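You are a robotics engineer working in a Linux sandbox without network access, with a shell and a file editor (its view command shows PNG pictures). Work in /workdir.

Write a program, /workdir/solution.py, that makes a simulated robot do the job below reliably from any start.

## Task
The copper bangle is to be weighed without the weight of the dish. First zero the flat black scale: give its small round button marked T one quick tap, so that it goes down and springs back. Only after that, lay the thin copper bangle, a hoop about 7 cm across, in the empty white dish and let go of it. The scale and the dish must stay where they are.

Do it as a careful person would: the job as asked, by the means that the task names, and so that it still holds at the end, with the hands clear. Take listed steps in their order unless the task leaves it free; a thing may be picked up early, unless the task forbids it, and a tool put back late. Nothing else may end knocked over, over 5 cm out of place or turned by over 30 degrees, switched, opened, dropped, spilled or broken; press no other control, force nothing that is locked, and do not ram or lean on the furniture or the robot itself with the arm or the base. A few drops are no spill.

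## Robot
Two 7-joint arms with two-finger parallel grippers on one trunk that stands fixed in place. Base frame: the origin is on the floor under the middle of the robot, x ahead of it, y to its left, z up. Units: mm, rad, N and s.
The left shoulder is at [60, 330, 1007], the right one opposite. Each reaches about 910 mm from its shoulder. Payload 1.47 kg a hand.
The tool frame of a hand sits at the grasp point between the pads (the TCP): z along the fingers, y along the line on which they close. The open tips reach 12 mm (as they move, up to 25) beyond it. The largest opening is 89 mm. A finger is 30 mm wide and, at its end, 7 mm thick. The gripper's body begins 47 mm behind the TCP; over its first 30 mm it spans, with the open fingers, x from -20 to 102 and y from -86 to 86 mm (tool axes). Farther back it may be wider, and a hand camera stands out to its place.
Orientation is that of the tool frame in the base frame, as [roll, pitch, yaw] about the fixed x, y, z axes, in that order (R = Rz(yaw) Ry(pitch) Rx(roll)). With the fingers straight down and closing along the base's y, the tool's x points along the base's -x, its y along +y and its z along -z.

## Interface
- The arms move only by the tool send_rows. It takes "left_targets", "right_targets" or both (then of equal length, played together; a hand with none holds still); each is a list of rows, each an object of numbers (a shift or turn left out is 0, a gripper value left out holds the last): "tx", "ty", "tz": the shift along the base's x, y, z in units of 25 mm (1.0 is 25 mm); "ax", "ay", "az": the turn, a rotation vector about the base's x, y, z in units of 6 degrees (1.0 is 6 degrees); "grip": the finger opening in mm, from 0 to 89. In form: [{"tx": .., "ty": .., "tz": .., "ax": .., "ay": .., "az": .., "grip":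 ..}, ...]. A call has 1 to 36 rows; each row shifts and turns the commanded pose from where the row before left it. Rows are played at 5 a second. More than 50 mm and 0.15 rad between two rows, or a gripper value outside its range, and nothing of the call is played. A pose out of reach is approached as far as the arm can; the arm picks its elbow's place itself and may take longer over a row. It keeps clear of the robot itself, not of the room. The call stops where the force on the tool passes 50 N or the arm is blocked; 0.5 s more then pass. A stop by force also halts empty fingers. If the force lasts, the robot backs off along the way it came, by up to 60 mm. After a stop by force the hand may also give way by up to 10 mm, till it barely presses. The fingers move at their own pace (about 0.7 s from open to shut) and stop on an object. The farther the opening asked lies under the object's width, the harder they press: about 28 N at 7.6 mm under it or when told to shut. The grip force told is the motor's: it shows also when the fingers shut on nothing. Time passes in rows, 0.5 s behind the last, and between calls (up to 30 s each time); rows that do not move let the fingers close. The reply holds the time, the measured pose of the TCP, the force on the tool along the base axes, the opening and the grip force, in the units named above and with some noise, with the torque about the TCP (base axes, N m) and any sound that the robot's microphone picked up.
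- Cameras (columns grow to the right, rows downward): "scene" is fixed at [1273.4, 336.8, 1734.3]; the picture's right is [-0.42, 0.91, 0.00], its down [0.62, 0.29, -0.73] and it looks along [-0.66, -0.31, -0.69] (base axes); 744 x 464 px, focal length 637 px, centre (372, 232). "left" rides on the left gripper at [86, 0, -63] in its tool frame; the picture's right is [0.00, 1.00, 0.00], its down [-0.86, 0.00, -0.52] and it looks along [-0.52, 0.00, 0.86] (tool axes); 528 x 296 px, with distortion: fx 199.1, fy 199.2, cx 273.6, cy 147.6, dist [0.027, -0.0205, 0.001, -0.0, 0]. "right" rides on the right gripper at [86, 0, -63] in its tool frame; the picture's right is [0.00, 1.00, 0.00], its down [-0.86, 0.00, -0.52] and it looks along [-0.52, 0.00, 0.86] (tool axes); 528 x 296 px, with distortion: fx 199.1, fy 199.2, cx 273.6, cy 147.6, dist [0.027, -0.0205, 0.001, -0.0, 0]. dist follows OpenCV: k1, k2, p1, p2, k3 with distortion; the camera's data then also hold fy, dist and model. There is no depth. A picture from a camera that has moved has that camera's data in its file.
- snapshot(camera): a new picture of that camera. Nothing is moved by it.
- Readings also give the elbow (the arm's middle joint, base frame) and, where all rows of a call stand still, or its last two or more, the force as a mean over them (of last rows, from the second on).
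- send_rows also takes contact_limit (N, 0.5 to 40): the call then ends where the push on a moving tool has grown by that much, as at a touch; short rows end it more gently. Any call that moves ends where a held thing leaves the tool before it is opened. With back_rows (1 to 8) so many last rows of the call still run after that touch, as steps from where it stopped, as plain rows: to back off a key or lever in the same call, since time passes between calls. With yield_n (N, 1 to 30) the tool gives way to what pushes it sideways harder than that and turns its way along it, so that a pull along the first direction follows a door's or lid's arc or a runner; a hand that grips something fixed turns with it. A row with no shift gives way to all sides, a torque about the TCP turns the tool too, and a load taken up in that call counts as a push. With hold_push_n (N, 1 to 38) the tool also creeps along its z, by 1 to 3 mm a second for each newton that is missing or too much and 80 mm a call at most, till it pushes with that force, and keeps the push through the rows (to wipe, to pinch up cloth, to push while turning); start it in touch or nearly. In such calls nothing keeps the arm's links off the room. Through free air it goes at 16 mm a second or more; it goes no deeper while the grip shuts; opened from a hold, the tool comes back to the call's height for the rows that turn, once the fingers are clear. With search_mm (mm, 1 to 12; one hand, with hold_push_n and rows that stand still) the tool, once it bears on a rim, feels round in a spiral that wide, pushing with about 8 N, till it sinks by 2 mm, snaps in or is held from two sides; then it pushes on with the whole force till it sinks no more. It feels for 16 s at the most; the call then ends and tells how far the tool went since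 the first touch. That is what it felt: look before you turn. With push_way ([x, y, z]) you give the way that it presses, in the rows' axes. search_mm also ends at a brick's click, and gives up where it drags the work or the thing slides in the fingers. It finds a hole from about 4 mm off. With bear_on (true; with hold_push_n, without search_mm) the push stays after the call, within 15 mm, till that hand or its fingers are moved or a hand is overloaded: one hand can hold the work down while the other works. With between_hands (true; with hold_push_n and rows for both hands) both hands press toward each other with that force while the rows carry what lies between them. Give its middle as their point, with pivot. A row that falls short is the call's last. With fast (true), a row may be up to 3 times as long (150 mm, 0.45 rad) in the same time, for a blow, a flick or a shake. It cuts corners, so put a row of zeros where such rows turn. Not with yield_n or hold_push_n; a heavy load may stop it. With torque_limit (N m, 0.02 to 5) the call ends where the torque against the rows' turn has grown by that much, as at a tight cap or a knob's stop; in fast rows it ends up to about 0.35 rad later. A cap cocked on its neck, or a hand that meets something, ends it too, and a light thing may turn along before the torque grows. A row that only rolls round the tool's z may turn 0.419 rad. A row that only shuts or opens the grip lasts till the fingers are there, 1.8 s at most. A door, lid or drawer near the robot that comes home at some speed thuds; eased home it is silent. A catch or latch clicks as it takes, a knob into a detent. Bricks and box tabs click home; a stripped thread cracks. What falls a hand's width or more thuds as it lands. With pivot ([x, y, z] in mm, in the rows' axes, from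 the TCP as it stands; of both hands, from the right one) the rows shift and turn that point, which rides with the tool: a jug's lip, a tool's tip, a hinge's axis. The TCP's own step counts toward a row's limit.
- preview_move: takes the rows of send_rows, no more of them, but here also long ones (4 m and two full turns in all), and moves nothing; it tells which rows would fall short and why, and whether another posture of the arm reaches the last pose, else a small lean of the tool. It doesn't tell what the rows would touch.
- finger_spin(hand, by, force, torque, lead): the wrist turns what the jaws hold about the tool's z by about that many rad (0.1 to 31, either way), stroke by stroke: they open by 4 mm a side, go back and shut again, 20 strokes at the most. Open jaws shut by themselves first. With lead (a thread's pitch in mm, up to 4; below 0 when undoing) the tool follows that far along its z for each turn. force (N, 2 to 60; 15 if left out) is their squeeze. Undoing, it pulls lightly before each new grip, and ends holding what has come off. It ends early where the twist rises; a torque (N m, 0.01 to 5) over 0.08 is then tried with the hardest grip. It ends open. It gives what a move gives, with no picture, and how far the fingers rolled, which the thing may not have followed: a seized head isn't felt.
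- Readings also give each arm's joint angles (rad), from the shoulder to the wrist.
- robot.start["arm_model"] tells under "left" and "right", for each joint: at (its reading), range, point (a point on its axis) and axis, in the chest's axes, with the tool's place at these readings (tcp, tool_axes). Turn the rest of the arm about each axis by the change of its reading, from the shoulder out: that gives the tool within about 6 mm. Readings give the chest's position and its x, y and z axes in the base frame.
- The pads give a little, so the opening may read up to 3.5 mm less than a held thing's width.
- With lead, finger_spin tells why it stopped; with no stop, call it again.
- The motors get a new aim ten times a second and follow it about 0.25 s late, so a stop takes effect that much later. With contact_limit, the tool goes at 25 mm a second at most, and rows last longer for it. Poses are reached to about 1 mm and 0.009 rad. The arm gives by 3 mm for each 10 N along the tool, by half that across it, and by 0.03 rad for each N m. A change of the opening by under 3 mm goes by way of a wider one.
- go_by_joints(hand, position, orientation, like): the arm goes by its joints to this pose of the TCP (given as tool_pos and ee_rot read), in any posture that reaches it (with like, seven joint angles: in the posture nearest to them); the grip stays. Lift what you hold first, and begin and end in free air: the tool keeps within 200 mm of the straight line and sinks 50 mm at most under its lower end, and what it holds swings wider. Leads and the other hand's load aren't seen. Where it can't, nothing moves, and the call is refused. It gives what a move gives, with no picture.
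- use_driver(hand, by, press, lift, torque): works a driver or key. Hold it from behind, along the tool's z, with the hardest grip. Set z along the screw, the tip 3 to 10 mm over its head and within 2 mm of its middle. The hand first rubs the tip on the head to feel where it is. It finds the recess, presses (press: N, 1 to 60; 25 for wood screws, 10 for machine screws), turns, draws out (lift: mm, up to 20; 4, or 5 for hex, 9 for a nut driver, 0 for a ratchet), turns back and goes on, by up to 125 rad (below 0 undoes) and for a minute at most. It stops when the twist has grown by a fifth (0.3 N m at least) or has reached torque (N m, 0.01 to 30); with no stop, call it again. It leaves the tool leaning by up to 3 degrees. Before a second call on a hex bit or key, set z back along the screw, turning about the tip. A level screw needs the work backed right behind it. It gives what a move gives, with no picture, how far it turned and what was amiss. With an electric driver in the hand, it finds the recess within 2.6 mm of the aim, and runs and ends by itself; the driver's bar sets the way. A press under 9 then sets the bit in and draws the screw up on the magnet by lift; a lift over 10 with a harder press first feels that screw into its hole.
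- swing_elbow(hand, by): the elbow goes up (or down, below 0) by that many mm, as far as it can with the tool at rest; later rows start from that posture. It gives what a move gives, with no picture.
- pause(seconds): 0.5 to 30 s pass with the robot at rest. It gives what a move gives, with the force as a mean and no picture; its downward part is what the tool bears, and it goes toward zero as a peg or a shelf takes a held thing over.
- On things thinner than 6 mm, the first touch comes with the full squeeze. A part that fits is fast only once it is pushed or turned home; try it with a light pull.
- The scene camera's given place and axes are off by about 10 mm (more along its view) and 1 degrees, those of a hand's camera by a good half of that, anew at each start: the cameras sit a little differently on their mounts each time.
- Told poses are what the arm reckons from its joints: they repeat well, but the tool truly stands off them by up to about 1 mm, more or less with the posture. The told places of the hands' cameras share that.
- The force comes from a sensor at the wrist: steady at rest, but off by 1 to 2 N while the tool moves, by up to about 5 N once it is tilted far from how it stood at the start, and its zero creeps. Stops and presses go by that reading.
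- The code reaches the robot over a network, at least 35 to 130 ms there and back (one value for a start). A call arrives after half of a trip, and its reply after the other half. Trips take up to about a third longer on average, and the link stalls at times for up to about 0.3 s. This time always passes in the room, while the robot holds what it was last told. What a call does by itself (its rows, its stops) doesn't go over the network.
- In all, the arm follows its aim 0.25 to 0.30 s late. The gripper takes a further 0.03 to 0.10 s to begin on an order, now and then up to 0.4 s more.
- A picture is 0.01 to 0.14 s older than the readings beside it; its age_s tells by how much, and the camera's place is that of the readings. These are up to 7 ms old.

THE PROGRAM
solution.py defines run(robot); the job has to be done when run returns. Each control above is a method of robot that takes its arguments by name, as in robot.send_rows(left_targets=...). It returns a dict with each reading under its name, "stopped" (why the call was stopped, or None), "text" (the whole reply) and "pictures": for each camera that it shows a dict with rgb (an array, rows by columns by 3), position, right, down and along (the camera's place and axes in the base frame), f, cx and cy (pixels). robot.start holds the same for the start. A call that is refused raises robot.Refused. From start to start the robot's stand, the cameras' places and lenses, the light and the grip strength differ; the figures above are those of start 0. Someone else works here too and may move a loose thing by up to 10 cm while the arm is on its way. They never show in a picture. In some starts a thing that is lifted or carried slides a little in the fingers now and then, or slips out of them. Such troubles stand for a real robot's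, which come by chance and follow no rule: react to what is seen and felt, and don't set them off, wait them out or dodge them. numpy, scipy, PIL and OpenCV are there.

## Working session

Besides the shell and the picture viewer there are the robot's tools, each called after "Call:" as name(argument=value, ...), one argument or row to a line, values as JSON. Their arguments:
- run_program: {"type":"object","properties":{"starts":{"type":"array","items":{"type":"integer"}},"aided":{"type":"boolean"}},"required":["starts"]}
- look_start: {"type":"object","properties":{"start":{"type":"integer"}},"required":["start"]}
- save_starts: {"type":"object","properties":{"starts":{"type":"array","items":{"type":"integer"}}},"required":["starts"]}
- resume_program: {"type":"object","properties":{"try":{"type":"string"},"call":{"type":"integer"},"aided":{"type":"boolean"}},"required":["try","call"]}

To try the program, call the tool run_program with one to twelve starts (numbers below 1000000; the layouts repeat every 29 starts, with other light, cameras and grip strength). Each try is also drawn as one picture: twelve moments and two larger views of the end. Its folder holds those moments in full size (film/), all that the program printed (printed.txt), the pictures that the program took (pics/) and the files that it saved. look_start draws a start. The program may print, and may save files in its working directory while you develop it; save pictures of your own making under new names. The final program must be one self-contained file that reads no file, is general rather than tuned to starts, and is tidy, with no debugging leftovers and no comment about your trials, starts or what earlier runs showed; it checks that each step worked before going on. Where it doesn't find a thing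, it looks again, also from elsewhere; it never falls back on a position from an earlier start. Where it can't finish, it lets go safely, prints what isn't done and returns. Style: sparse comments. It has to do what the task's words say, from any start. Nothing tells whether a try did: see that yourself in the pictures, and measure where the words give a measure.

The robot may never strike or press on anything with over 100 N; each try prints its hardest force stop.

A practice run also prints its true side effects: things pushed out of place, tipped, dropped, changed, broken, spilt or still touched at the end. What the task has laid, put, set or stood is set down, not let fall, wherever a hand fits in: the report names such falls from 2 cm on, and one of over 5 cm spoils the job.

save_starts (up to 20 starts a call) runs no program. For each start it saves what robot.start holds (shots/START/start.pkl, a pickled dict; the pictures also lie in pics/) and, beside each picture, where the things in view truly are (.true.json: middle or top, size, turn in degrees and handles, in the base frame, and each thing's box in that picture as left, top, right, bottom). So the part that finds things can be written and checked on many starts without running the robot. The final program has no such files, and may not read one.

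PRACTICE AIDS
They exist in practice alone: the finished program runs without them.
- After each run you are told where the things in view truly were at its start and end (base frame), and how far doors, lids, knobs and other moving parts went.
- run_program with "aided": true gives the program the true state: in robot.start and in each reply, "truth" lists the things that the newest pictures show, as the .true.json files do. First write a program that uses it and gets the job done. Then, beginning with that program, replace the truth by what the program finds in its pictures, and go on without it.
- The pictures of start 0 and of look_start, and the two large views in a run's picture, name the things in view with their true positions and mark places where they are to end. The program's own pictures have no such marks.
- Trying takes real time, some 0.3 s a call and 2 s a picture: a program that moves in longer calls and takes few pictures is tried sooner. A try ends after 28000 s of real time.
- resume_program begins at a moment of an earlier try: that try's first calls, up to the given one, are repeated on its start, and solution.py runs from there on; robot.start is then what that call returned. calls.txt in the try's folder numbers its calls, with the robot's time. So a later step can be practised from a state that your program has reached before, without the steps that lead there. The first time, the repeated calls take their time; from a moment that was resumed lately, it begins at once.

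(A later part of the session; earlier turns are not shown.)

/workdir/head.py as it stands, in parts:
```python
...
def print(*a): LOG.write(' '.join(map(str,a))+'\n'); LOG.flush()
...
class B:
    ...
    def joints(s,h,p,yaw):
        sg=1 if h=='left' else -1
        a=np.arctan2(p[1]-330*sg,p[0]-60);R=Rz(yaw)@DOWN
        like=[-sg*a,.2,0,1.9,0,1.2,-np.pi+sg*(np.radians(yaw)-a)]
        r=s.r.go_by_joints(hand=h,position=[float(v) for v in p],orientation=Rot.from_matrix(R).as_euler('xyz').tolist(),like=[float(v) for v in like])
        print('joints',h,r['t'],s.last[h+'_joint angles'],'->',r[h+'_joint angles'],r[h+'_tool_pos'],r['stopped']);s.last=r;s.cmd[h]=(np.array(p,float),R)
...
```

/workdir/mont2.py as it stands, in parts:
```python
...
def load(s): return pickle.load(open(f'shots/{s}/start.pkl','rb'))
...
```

View /workdir/pics/a.png

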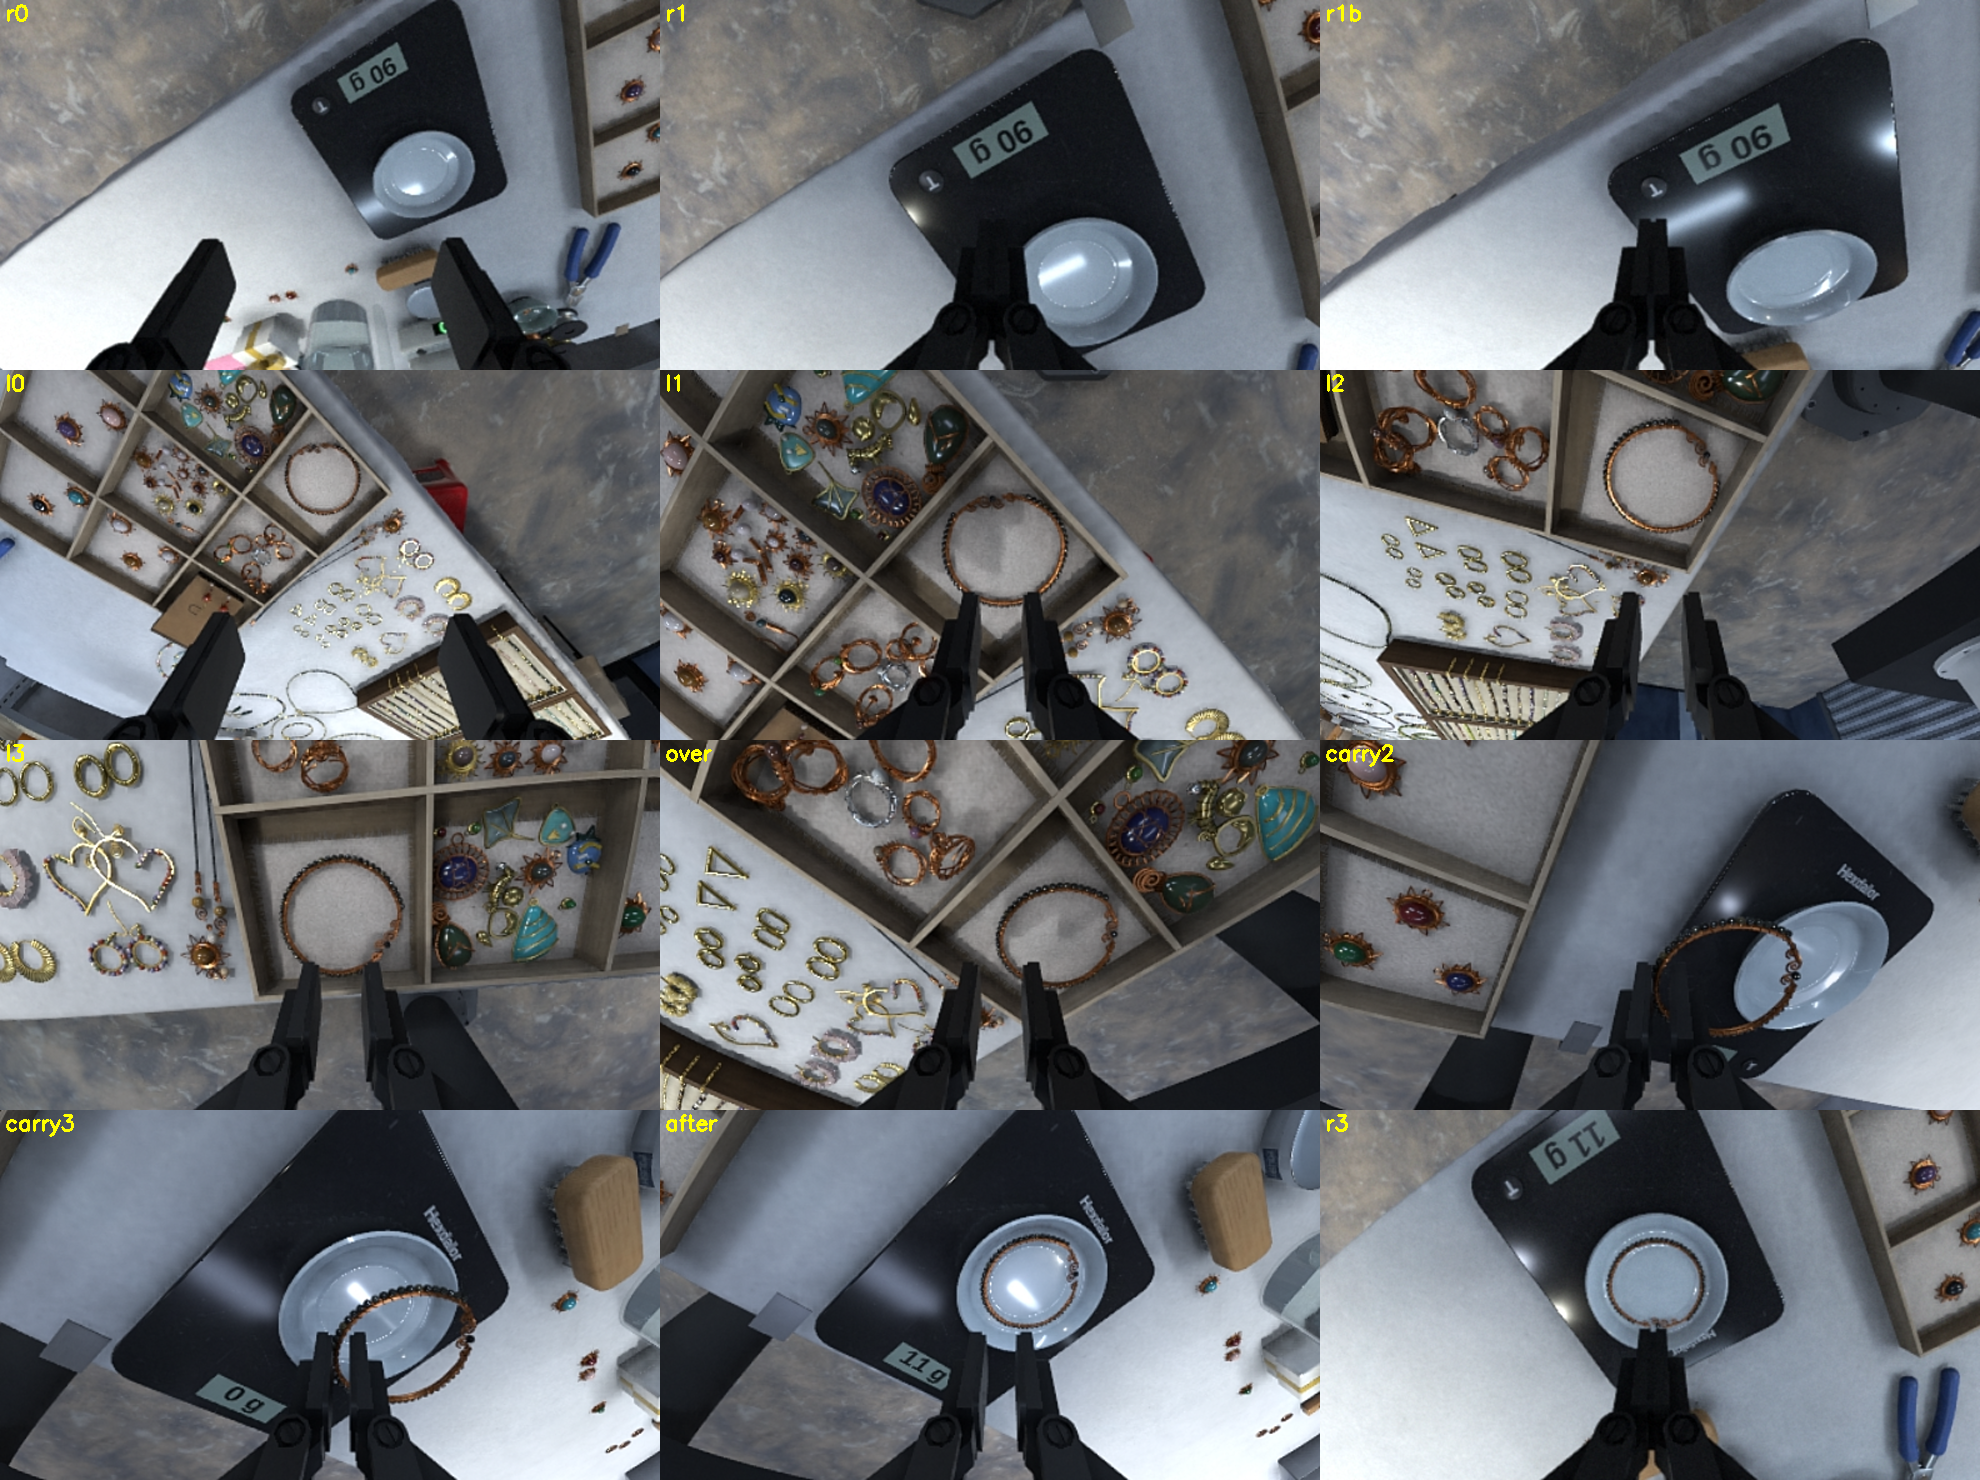

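```bash
mkdir -p /workdir/src; cd /workdir; cat > src/a_base.py <<'E'
"""Tare the bench scale with one tap, then lay the copper bangle in its dish.

Lengths are in mm and angles in degrees unless a name says otherwise.
"""
from itertools import combinations, product

import cv2
import numpy as np
from scipy import ndimage
from scipy.optimize import least_squares
from scipy.spatial.transform import Rotation

UP = np.array([0.0, 0.0, 1.0])
FINGERS_DOWN = np.diag([-1.0, 1.0, -1.0])

# The things' own measures.
SCALE_HALF = (110.0, 85.0)
SCALE_HEIGHT = 18.0
DISPLAY_AT, DISPLAY_HALF = -86.0, (12.0, 30.0)
BUTTON_AT = np.array([-86.0, -55.0, 3.0])
DISH_RADIUS, DISH_HEIGHT, DISH_DEPTH = 51.3, 22.0, 15.0
HOOP_RADIUS = 34.5

# The gripper's measures.
TIP = 24.5
FINGER_HALF_WIDTH, FINGER_THICKNESS = 15.0, 7.0


def heading(angle):
    a = np.radians(angle)
    return np.stack([np.cos(a), np.sin(a), np.zeros_like(a)], axis=-1)


def bearing(vector):
    return np.degrees(np.arctan2(vector[1], vector[0]))


def yawed(angle):
    return Rotation.from_euler("z", angle, degrees=True).as_matrix()


def tilted(tilt):
    """Rotation by a level rotation vector, given by its x and y parts."""
    return Rotation.from_rotvec([tilt[0], tilt[1], 0.0], degrees=True).as_matrix()


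def leaning(toward, angle):
    """The tilt that swings hanging fingers toward a bearing."""
    return angle * heading(toward - 90.0)[:2]


def grid(centre, half, step, z):
    """Level square of points; rows run along x and columns along y."""
    ticks = np.arange(-half, half + step / 2, step)
    x, y = np.meshgrid(centre[0] + ticks, centre[1] + ticks, indexing="ij")
    return np.dstack([x, y, np.full_like(x, z)])


def blur(image, sigma):
    return cv2.GaussianBlur(image, (0, 0), sigma)


class View:
    """A picture with its camera; `mount` is that camera's shared correction."""

    def __init__(self, picture, mount=None):
        rgb = np.asarray(picture["rgb"], np.float32)
        self.grey = np.log(rgb.mean(axis=2) + 12)
        soft = np.log(blur(rgb, 0.6) + 14)
        self.red = soft[..., 0] - 0.75 * soft[..., 1] - 0.25 * soft[..., 2]
        self.open = np.ones(self.grey.shape, np.float32)
        self.told_position = np.asarray(picture["position"], float)
        axes = np.column_stack([picture[k] for k in ("right", "down", "along")])
        self.told_axes = Rotation.from_matrix(axes).as_matrix()
        self.focal = np.array([picture["f"], picture.get("fy") or picture["f"]])
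        self.middle = np.array([picture["cx"], picture["cy"]]) - 0.5
        dist = picture.get("dist")
        self.dist = np.zeros(5) if dist is None else np.asarray(dist, float)
        self.mount = np.zeros(6) if mount is None else mount

    def pose(self):
        turn = Rotation.from_rotvec(self.mount[3:], degrees=True).as_matrix()
        return self.told_position + self.told_axes @ self.mount[:3], self.told_axes @ turn

    def project(self, points):
        position, axes = self.pose()
        local = (points - position) @ axes
        x, y = np.moveaxis(local[..., :2] / np.maximum(local[..., 2:], 1.0), -1, 0)
        k1, k2, p1, p2, k3 = self.dist
        r = np.minimum(x * x + y * y, 3.0)
        gain = 1 + r * (k1 + r * (k2 + r * k3))
        flat = np.stack([x * gain + 2 * p1 * x * y + p2 * (r + 2 * x * x),
                         y * gain + 2 * p2 * x * y + p1 * (r + 2 * y * y)], axis=-1)
        return np.clip(self.middle + self.focal * flat, -9e3, 9e3)

    def local_rays(self, pixels):
        flat = ((pixels - self.middle) / self.focal).reshape(-1, 1, 2)
        flat = cv2.undistortPoints(flat, np.eye(3), self.dist).reshape(-1, 2)
        rays = np.column_stack([flat, np.ones(len(flat))])
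        return rays / np.linalg.norm(rays, axis=1, keepdims=True)

    def read(self, image, pixels):
        return cv2.remap(image, pixels.astype(np.float32), None, cv2.INTER_LINEAR,
                         borderMode=cv2.BORDER_REPLICATE)

    def shows(self, pixels):
        return cv2.remap(self.open, pixels.astype(np.float32), None, cv2.INTER_NEAREST) > 0

    def rectify(self, image, points):
        pixels = self.project(points)
        return self.read(image, pixels), self.shows(pixels)

    def pixel_size(self, points):
        position, axes = self.pose()
        return np.maximum((points - position) @ axes[:, 2], 10.0) / self.focal[0]

    def hide_fingers(self, tcp, tool, opening):
        tip = TIP - 12.5 * (opening / 89.0) ** 2
        gap = opening / 2
        for side in (-1, 1):
            corners = [(x, side * y, z) for x in (-17, 17) for y, z in
                       ((gap - 1, tip + 1), (gap + 9, tip + 1), (gap + 17, tip - 26),
                        (gap - 1, -45), (gap + 40, -45))]
            outline = self.project(tcp + np.array(corners) @ tool.T)
            cv2.fillConvexPoly(self.open, cv2.convexHull(outline.astype(np.int32)), 0)


def detail(view, points, fine, coarse):
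    """Band-passed top view and where it is valid; the bands are in grid cells."""
    image, valid = view.rectify(view.grey, points)
    return blur(image, fine) - blur(image, coarse), valid


def track_corners(views, centre):
    """Pixels of the same corners in all views, as corners x views x 2 (nan if lost)."""
    half, reach = 9, 22
    points = grid(centre, 170, 1.0, centre[2])
    tops = [detail(v, points, 0.9, 5) for v in views]
    tracks = []
    for first in (0, len(views) - 1):
        image, valid = tops[first]
        mask = ndimage.binary_erosion(valid, iterations=half)
        mask &= np.pad(np.ones(np.subtract(mask.shape, 2 * (half + reach)), bool), half + reach)
        corners = cv2.goodFeaturesToTrack(image, 160, 0.01, 8, mask=mask.astype(np.uint8), blockSize=7)
        for col, row in [] if corners is None else corners.reshape(-1, 2).astype(int):
            patch = image[row - half:row + half + 1, col - half:col + half + 1]
            track = np.full((len(views), 2), np.nan)
            for k, (other, shown) in enumerate(tops):
                span = half + reach
                area = other[row - span:row + span + 1, col - span:col + span + 1]
                match = cv2.matchTemplate(area, patch, cv2.TM_CCOEFF_NORMED)
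                i, j = np.unravel_index(match.argmax(), match.shape)
                inside = 0 < i < 2 * reach and 0 < j < 2 * reach
                if inside and match[i, j] > 0.7 and shown[row + i - reach, col + j - reach]:
                    shift = [i - reach + vertex(*match[i - 1:i + 2, j]),
                             j - reach + vertex(*match[i, j - 1:j + 2]), 0]
                    track[k] = views[k].project(points[row, col] + shift)
            if np.isfinite(track[:, 0]).sum() >= 3:
                tracks.append(track)
    return np.array(tracks).reshape(-1, len(views), 2)


def vertex(before, peak, after):
    """Offset of a parabola's top from its middle sample."""
    return np.clip(0.5 * (after - before) / np.maximum(2 * peak - before - after, 1e-6), -0.5, 0.5)


def calibrate(views, centre):
    """Correct a hand camera's mount so that its rays to the same corners meet."""
    tracks = track_corners(views, centre)
    if len(tracks) < 15:
        return False
    mount = views[0].mount
    seen = np.isfinite(tracks[..., 0])
    local = np.stack([v.local_rays(np.nan_to_num(tracks[:, k])) for k, v in enumerate(views)], axis=1)

    def misses(correction):
        mount[:] = correction
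        positions, axes = map(np.array, zip(*[v.pose() for v in views]))
        rays = np.einsum("kij,nkj->nki", axes, local)
        across = (np.eye(3) - rays[..., :, None] * rays[..., None, :]) * seen[..., None, None]
        meet = np.linalg.solve(across.sum(1) + 1e-9 * np.eye(3),
                               np.einsum("nkij,kj->ni", across, positions)[..., None])[..., 0]
        offsets = meet[:, None] - positions
        sideways = np.einsum("nkij,nkj->nki", across, offsets)
        return 200 * sideways / np.linalg.norm(offsets, axis=2, keepdims=True)

    def residuals(correction, keep):
        return np.r_[misses(correction)[keep].ravel(), correction / ([5.0] * 3 + [0.5] * 3)]

    keep = np.ones(len(tracks), bool)
    correction = mount.copy()
    for tolerance in (2.5, 1.2, 0.8):
        correction = least_squares(residuals, correction, args=(keep,), loss="soft_l1",
                                   f_scale=tolerance / 2).x
        keep = np.linalg.norm(misses(correction), axis=2).max(axis=1) < 1.5 * tolerance
    good = keep.sum() >= 15 and np.abs(correction[:3]).max() < 25
    mount[:] = correction if good else 0
    return good


def fit_outline(views, outline, guess, cue, reaches, slack):
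    """Fit a 3D outline to the views; returns its parameters and the share of it that was found.

    `outline` maps parameters to points, outward directions and tangents. `cue` scores
    profiles read across the outline. `slack` tells how far each parameter may stray.
    """
    guess = np.array(guess, float)
    params = guess.copy()
    step = 0.5
    for reach in reaches:
        points, outward, tangents = outline(params)
        offsets = np.arange(-reach - 6, reach + 6 + step / 2, step)
        marks, shown = [], 0
        for view in views:
            pixels = view.project(points)
            along = view.project(points + tangents) - pixels
            along /= np.maximum(np.linalg.norm(along, axis=1, keepdims=True), 1e-9)
            across = along[:, ::-1] * [1, -1]
            side = np.sum((view.project(points + outward) - pixels) * across, axis=1)
            across *= np.where(side < 0, -1, 1)[:, None] / view.pixel_size(points)[:, None]
            lines = pixels[:, None] + offsets[:, None] * across[:, None]
            score = cue(view, lines, step)[:, 12:-12] * view.shows(lines)[:, 12:-12]
            score = ndimage.uniform_filter1d(score, 3, axis=0, mode="nearest")
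            near = 1 - 0.4 * (offsets[12:-12] / reach) ** 2
            best = np.clip((np.minimum(score, 3 + 0.1 * score) * near).argmax(axis=1), 1, score.shape[1] - 2)
            rows = np.arange(len(best))
            top = score[rows, best]
            shift = offsets[12 + best] + step * vertex(score[rows, best - 1], top, score[rows, best + 1])
            visible = view.shows(pixels[None])[0]
            found = visible & (top > 1)
            shown += visible.sum()
            normal = across / np.sum(across ** 2, axis=1, keepdims=True)
            marks.append((view, found, (pixels + shift[:, None] * across)[found], normal[found]))

        def misses(p):
            moved = outline(p)[0]
            return np.concatenate([np.sum((v.project(moved[f]) - at) * n, axis=1) for v, f, at, n in marks])

        params = least_squares(lambda p: np.r_[misses(p), (p - guess) / slack], params,
                               loss="cauchy", f_scale=max(0.6, reach / 5), max_nfev=15).x
    least = 0.5 * len(points)
    return params, np.sum(np.abs(misses(params)) < 1.3) / max(shown, least)


def circle(centre, tilt, radius, count=96):
    angles = np.arange(count) * 360.0 / count
    turn = tilted(tilt)
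    outward = heading(angles) @ turn.T
    return centre + radius * outward, outward, heading(angles + 90) @ turn.T


def copper_line(view, lines, step):
    red = ndimage.gaussian_filter1d(view.read(view.red, lines), 0.6 / step, axis=1)
    gap = int(4 / step)
    return (red - np.maximum(np.roll(red, gap, axis=1), np.roll(red, -gap, axis=1))) / 0.05


def light_inside(view, lines, step):
    grey = view.read(view.grey, lines)
    return -ndimage.gaussian_filter1d(grey, 0.8 / step, axis=1, order=1) / step / 0.07


def fit_hoop(views, guess, reaches=(6, 4, 2.5, 2), slack=(20, 20, 20, 20, 20)):
    """A hoop is its centre and its tilt: five numbers."""
    return fit_outline(views, lambda p: circle(p[:3], p[3:], HOOP_RADIUS), guess,
                       copper_line, reaches, np.array(slack, float))


def fit_dish(views, guess, reaches=(12, 7, 4, 2), slack=(30, 30, 10)):
    """A dish is the centre of its rim."""
    return fit_outline(views, lambda p: circle(p, (0, 0), DISH_RADIUS), guess,
                       light_inside, reaches, np.array(slack, float))
E
cat > dev.py <<'E'
import pickle,glob,time,sys,json
for f in sorted(glob.glob('/workdir/src/[ab]_*.py')): exec(open(f).read())
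np.set_printoptions(precision=1,suppress=True,linewidth=170)
def mk(sh,hand,mount):
    v=View(sh['pic'],mount);r=sh['read']
    if hand: v.hide_fingers(np.array(r[hand+'_tool_pos']),Rotation.from_euler('xyz',r[hand+'_ee_rot']).as_matrix(),r[hand+'_gripper_width'])
    return v
def tr(sh,name):
    for t in sh['truth']:
        if t['name']==name and 'centre' in t: return np.array(t['centre'])
E
cat > t1.py <<'E'
from dev import *
for d in sorted(glob.glob('runs/007_*')):
    S=pickle.load(open(d+'/shots.pkl','rb'));m=np.zeros(6)
    V={n:mk(S[n],'left',m) for n in S if n[0]!='r'}
    c=tr(S['l1'],'copper bangle');t0=time.time()
    vs=[V[n] for n in('l0','l1','l2','l3')]
    ok=calibrate(vs,c+[3,-2,4]);t1=time.time()
    p,s=fit_hoop(vs,np.r_[c+[2,2,-2],0,0])
    q,s2=fit_outline(vs,lambda p:circle(p[:3],p[3:5],p[5]),np.r_[p,34.5],copper_line,(3,2),np.full(6,20.))
    p1,s1=fit_hoop([V['over']],p)
    dd=tr(S['carry3'],'trinket dish')+[0,0,11]
    e,se=fit_dish([V['carry2'],V['carry3']],dd+[5,-5,2])
    e2,se2=fit_outline([V['carry2'],V['carry3']],lambda p:circle(p[:3],(0,0),p[3]),np.r_[e,51],light_inside,(3,2),np.full(4,20.))
    print(d[9:],ok,m,'%.1fs'%(t1-t0),'hoop',p-np.r_[c,0,0],round(s,2),'r %.1f'%q[5],'over',(p1-p)[:3],round(s1,2),'dish',e-dd,round(se,2),'r %.1f'%e2[3])
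E
python3 t1.py
```

```text
start10 True [-3.5  1.5  0.4  0.2 -0.5  0.7] 0.3s hoop [ 1.3 -0.1 -0.5 -2.5  4.2] 0.89 r 34.9 over [-1.8  1.4 -3.3] 0.95 dish [ 0.7  1.2 -2.1] 0.89 r 52.6
start11 True [-0.2  3.3 -5.3  0.3 -0.6 -0.6] 0.3s hoop [ 2.3 -0.2  0.7 -1.8  3.8] 0.88 r 35.1 over [-1.4  0.4 -3.4] 0.95 dish [ 1.7  1.6 -0. ] 0.9 r 51.4
start12 True [-2.7  0.9 -3.8 -0.7  0.6 -0.1] 0.3s hoop [ 1.6 -0.5  1.  -1.9  4. ] 0.89 r 34.9 over [-1.4  0.7 -3.8] 0.95 dish [1.4 2.1 0.2] 0.9 r 52.2
start3 True [-0.3  3.8  0.9  0.1 -0.8  0.2] 0.3s hoop [ 0.1 -0.1  1.6 -3.2  4.1] 0.89 r 35.0 over [-1.7  0.1 -3.2] 0.95 dish [-0.2  1.3  0.1] 0.88 r 52.2
start6 True [ 2.4 -0.9 -1.5 -0.2 -1.1  1.1] 0.3s hoop [-0.7  0.7  0.8 -2.   4.3] 0.91 r 34.9 over [-1.4  2.  -2.4] 0.94 dish [-2.1  1.9  0.2] 0.88 r 52.3
start7 True [-0.8 -3.3  0.9 -0.2 -0.5  0.7] 0.3s hoop [-0.1 -0.   1.  -2.6  3.9] 0.9 r 34.8 over [-1.7  1.4 -3.6] 0.94 dish [-0.2  0.9 -1.5] 0.85 r 53.5
start8 True [ -2.6   2.6 -15.2   0.1   0.4   0.3] 0.3s hoop [ 1.4 -0.6  1.  -2.4  3.9] 0.89 r 34.9 over [-1.9  1.  -3.9] 0.95 dish [ 1.2  1.3 -0.2] 0.93 r 52.5
start9 True [ -7.  -10.8   2.9   0.2   0.1  -0.5] 0.3s hoop [ 0.8 -0.7 -0.4 -1.7  3.5] 0.9 r 35.0 over [-0.7  1.  -2.1] 0.93 dish [ 0.6  0.7 -1.7] 0.8 r 53.1
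```

```bash
cd /workdir && ls && cat src/a_base.py
```

```text
aided1.py
aided2.py
aided3.py
dev.py
geo.py
head.py
kin.py
lg.sh
mont.py
mont2.py
pics
runs
sh.py
shots
solution.py
src
start0
t1.py
tab.py
v.py
"""Tare the bench scale with one tap, then lay the copper bangle in its dish.

Lengths are in mm and angles in degrees unless a name says otherwise.
"""
from itertools import combinations, product

import cv2
import numpy as np
from scipy import ndimage
from scipy.optimize import least_squares
from scipy.spatial.transform import Rotation

UP = np.array([0.0, 0.0, 1.0])
FINGERS_DOWN = np.diag([-1.0, 1.0, -1.0])

# The things' own measures.
SCALE_HALF = (110.0, 85.0)
SCALE_HEIGHT = 18.0
DISPLAY_AT, DISPLAY_HALF = -86.0, (12.0, 30.0)
BUTTON_AT = np.array([-86.0, -55.0, 3.0])
DISH_RADIUS, DISH_HEIGHT, DISH_DEPTH = 51.3, 22.0, 15.0
HOOP_RADIUS = 34.5

# The gripper's measures.
TIP = 24.5
FINGER_HALF_WIDTH, FINGER_THICKNESS = 15.0, 7.0


def heading(angle):
    a = np.radians(angle)
    return np.stack([np.cos(a), np.sin(a), np.zeros_like(a)], axis=-1)


def bearing(vector):
    return np.degrees(np.arctan2(vector[1], vector[0]))


def yawed(angle):
    return Rotation.from_euler("z", angle, degrees=True).as_matrix()


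def tilted(tilt):
    """Rotation by a level rotation vector, given by its x and y parts."""
    return Rotation.from_rotvec([tilt[0], tilt[1], 0.0], degrees=True).as_matrix()


def leaning(toward, angle):
    """The tilt that swings hanging fingers toward a bearing."""
    return angle * heading(toward - 90.0)[:2]


def grid(centre, half, step, z):
    """Level square of points; rows run along x and columns along y."""
    ticks = np.arange(-half, half + step / 2, step)
    x, y = np.meshgrid(centre[0] + ticks, centre[1] + ticks, indexing="ij")
    return np.dstack([x, y, np.full_like(x, z)])


def blur(image, sigma):
    return cv2.GaussianBlur(image, (0, 0), sigma)


class View:
    """A picture with its camera; `mount` is that camera's shared correction."""

    def __init__(self, picture, mount=None):
        rgb = np.asarray(picture["rgb"], np.float32)
        self.grey = np.log(rgb.mean(axis=2) + 12)
        soft = np.log(blur(rgb, 0.6) + 14)
        self.red = soft[..., 0] - 0.75 * soft[..., 1] - 0.25 * soft[..., 2]
        self.open = np.ones(self.grey.shape, np.float32)
        self.told_position = np.asarray(picture["position"], float)
        axes = np.column_stack([picture[k] for k in ("right", "down", "along")])
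        self.told_axes = Rotation.from_matrix(axes).as_matrix()
        self.focal = np.array([picture["f"], picture.get("fy") or picture["f"]])
        self.middle = np.array([picture["cx"], picture["cy"]]) - 0.5
        dist = picture.get("dist")
        self.dist = np.zeros(5) if dist is None else np.asarray(dist, float)
        self.mount = np.zeros(6) if mount is None else mount

    def pose(self):
        turn = Rotation.from_rotvec(self.mount[3:], degrees=True).as_matrix()
        return self.told_position + self.told_axes @ self.mount[:3], self.told_axes @ turn

    def project(self, points):
        position, axes = self.pose()
        local = (points - position) @ axes
        x, y = np.moveaxis(local[..., :2] / np.maximum(local[..., 2:], 1.0), -1, 0)
        k1, k2, p1, p2, k3 = self.dist
        r = np.minimum(x * x + y * y, 3.0)
        gain = 1 + r * (k1 + r * (k2 + r * k3))
        flat = np.stack([x * gain + 2 * p1 * x * y + p2 * (r + 2 * x * x),
                         y * gain + 2 * p2 * x * y + p1 * (r + 2 * y * y)], axis=-1)
        return np.clip(self.middle + self.focal * flat, -9e3, 9e3)

    def local_rays(self, pixels):
        flat = ((pixels - self.middle) / self.focal).reshape(-1, 1, 2)
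        flat = cv2.undistortPoints(flat, np.eye(3), self.dist).reshape(-1, 2)
        rays = np.column_stack([flat, np.ones(len(flat))])
        return rays / np.linalg.norm(rays, axis=1, keepdims=True)

    def read(self, image, pixels):
        return cv2.remap(image, pixels.astype(np.float32), None, cv2.INTER_LINEAR,
                         borderMode=cv2.BORDER_REPLICATE)

    def shows(self, pixels):
        return cv2.remap(self.open, pixels.astype(np.float32), None, cv2.INTER_NEAREST) > 0

    def rectify(self, image, points):
        pixels = self.project(points)
        return self.read(image, pixels), self.shows(pixels)

    def pixel_size(self, points):
        position, axes = self.pose()
        return np.maximum((points - position) @ axes[:, 2], 10.0) / self.focal[0]

    def hide_fingers(self, tcp, tool, opening):
        tip = TIP - 12.5 * (opening / 89.0) ** 2
        gap = opening / 2
        for side in (-1, 1):
            corners = [(x, side * y, z) for x in (-17, 17) for y, z in
                       ((gap - 1, tip + 1), (gap + 9, tip + 1), (gap + 17, tip - 26),
                        (gap - 1, -45), (gap + 40, -45))]
            outline = self.project(tcp + np.array(corners) @ tool.T)
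            cv2.fillConvexPoly(self.open, cv2.convexHull(outline.astype(np.int32)), 0)


def detail(view, points, fine, coarse):
    """Band-passed top view and where it is valid; the bands are in grid cells."""
    image, valid = view.rectify(view.grey, points)
    return blur(image, fine) - blur(image, coarse), valid


def track_corners(views, centre):
    """Pixels of the same corners in all views, as corners x views x 2 (nan if lost)."""
    half, reach = 9, 22
    points = grid(centre, 170, 1.0, centre[2])
    tops = [detail(v, points, 0.9, 5) for v in views]
    tracks = []
    for first in (0, len(views) - 1):
        image, valid = tops[first]
        mask = ndimage.binary_erosion(valid, iterations=half)
        mask &= np.pad(np.ones(np.subtract(mask.shape, 2 * (half + reach)), bool), half + reach)
        corners = cv2.goodFeaturesToTrack(image, 160, 0.01, 8, mask=mask.astype(np.uint8), blockSize=7)
        for col, row in [] if corners is None else corners.reshape(-1, 2).astype(int):
            patch = image[row - half:row + half + 1, col - half:col + half + 1]
            track = np.full((len(views), 2), np.nan)
            for k, (other, shown) in enumerate(tops):
                span = half + reach
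                area = other[row - span:row + span + 1, col - span:col + span + 1]
                match = cv2.matchTemplate(area, patch, cv2.TM_CCOEFF_NORMED)
                i, j = np.unravel_index(match.argmax(), match.shape)
                inside = 0 < i < 2 * reach and 0 < j < 2 * reach
                if inside and match[i, j] > 0.7 and shown[row + i - reach, col + j - reach]:
                    shift = [i - reach + vertex(*match[i - 1:i + 2, j]),
                             j - reach + vertex(*match[i, j - 1:j + 2]), 0]
                    track[k] = views[k].project(points[row, col] + shift)
            if np.isfinite(track[:, 0]).sum() >= 3:
                tracks.append(track)
    return np.array(tracks).reshape(-1, len(views), 2)


def vertex(before, peak, after):
    """Offset of a parabola's top from its middle sample."""
    return np.clip(0.5 * (after - before) / np.maximum(2 * peak - before - after, 1e-6), -0.5, 0.5)


def calibrate(views, centre):
    """Correct a hand camera's mount so that its rays to the same corners meet."""
    tracks = track_corners(views, centre)
    if len(tracks) < 15:
        return False
    mount = views[0].mount
    seen = np.isfinite(tracks[..., 0])
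    local = np.stack([v.local_rays(np.nan_to_num(tracks[:, k])) for k, v in enumerate(views)], axis=1)

    def misses(correction):
        mount[:] = correction
        positions, axes = map(np.array, zip(*[v.pose() for v in views]))
        rays = np.einsum("kij,nkj->nki", axes, local)
        across = (np.eye(3) - rays[..., :, None] * rays[..., None, :]) * seen[..., None, None]
        meet = np.linalg.solve(across.sum(1) + 1e-9 * np.eye(3),
                               np.einsum("nkij,kj->ni", across, positions)[..., None])[..., 0]
        offsets = meet[:, None] - positions
        sideways = np.einsum("nkij,nkj->nki", across, offsets)
        return 200 * sideways / np.linalg.norm(offsets, axis=2, keepdims=True)

    def residuals(correction, keep):
        return np.r_[misses(correction)[keep].ravel(), correction / ([5.0] * 3 + [0.5] * 3)]

    keep = np.ones(len(tracks), bool)
    correction = mount.copy()
    for tolerance in (2.5, 1.2, 0.8):
        correction = least_squares(residuals, correction, args=(keep,), loss="soft_l1",
                                   f_scale=tolerance / 2).x
        keep = np.linalg.norm(misses(correction), axis=2).max(axis=1) < 1.5 * tolerance
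    good = keep.sum() >= 15 and np.abs(correction[:3]).max() < 25
    mount[:] = correction if good else 0
    return good


def fit_outline(views, outline, guess, cue, reaches, slack):
    """Fit a 3D outline to the views; returns its parameters and the share of it that was found.

    `outline` maps parameters to points, outward directions and tangents. `cue` scores
    profiles read across the outline. `slack` tells how far each parameter may stray.
    """
    guess = np.array(guess, float)
    params = guess.copy()
    step = 0.5
    for reach in reaches:
        points, outward, tangents = outline(params)
        offsets = np.arange(-reach - 6, reach + 6 + step / 2, step)
        marks, shown = [], 0
        for view in views:
            pixels = view.project(points)
            along = view.project(points + tangents) - pixels
            along /= np.maximum(np.linalg.norm(along, axis=1, keepdims=True), 1e-9)
            across = along[:, ::-1] * [1, -1]
            side = np.sum((view.project(points + outward) - pixels) * across, axis=1)
            across *= np.where(side < 0, -1, 1)[:, None] / view.pixel_size(points)[:, None]
            lines = pixels[:, None] + offsets[:, None] * across[:, None]
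            score = cue(view, lines, step)[:, 12:-12] * view.shows(lines)[:, 12:-12]
            score = ndimage.uniform_filter1d(score, 3, axis=0, mode="nearest")
            near = 1 - 0.4 * (offsets[12:-12] / reach) ** 2
            best = np.clip((np.minimum(score, 3 + 0.1 * score) * near).argmax(axis=1), 1, score.shape[1] - 2)
            rows = np.arange(len(best))
            top = score[rows, best]
            shift = offsets[12 + best] + step * vertex(score[rows, best - 1], top, score[rows, best + 1])
            visible = view.shows(pixels[None])[0]
            found = visible & (top > 1)
            shown += visible.sum()
            normal = across / np.sum(across ** 2, axis=1, keepdims=True)
            marks.append((view, found, (pixels + shift[:, None] * across)[found], normal[found]))

        def misses(p):
            moved = outline(p)[0]
            return np.concatenate([np.sum((v.project(moved[f]) - at) * n, axis=1) for v, f, at, n in marks])

        params = least_squares(lambda p: np.r_[misses(p), (p - guess) / slack], params,
                               loss="cauchy", f_scale=max(0.6, reach / 5), max_nfev=15).x
    least = 0.5 * len(points)
    return params, np.sum(np.abs(misses(params)) < 1.3) / max(shown, least)


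def circle(centre, tilt, radius, count=96):
    angles = np.arange(count) * 360.0 / count
    turn = tilted(tilt)
    outward = heading(angles) @ turn.T
    return centre + radius * outward, outward, heading(angles + 90) @ turn.T


def copper_line(view, lines, step):
    red = ndimage.gaussian_filter1d(view.read(view.red, lines), 0.6 / step, axis=1)
    gap = int(4 / step)
    return (red - np.maximum(np.roll(red, gap, axis=1), np.roll(red, -gap, axis=1))) / 0.05


def light_inside(view, lines, step):
    grey = view.read(view.grey, lines)
    return -ndimage.gaussian_filter1d(grey, 0.8 / step, axis=1, order=1) / step / 0.07


def fit_hoop(views, guess, reaches=(6, 4, 2.5, 2), slack=(20, 20, 20, 20, 20)):
    """A hoop is its centre and its tilt: five numbers."""
    return fit_outline(views, lambda p: circle(p[:3], p[3:], HOOP_RADIUS), guess,
                       copper_line, reaches, np.array(slack, float))


def fit_dish(views, guess, reaches=(12, 7, 4, 2), slack=(30, 30, 10)):
    """A dish is the centre of its rim."""
    return fit_outline(views, lambda p: circle(p, (0, 0), DISH_RADIUS), guess,
                       light_inside, reaches, np.array(slack, float))
```

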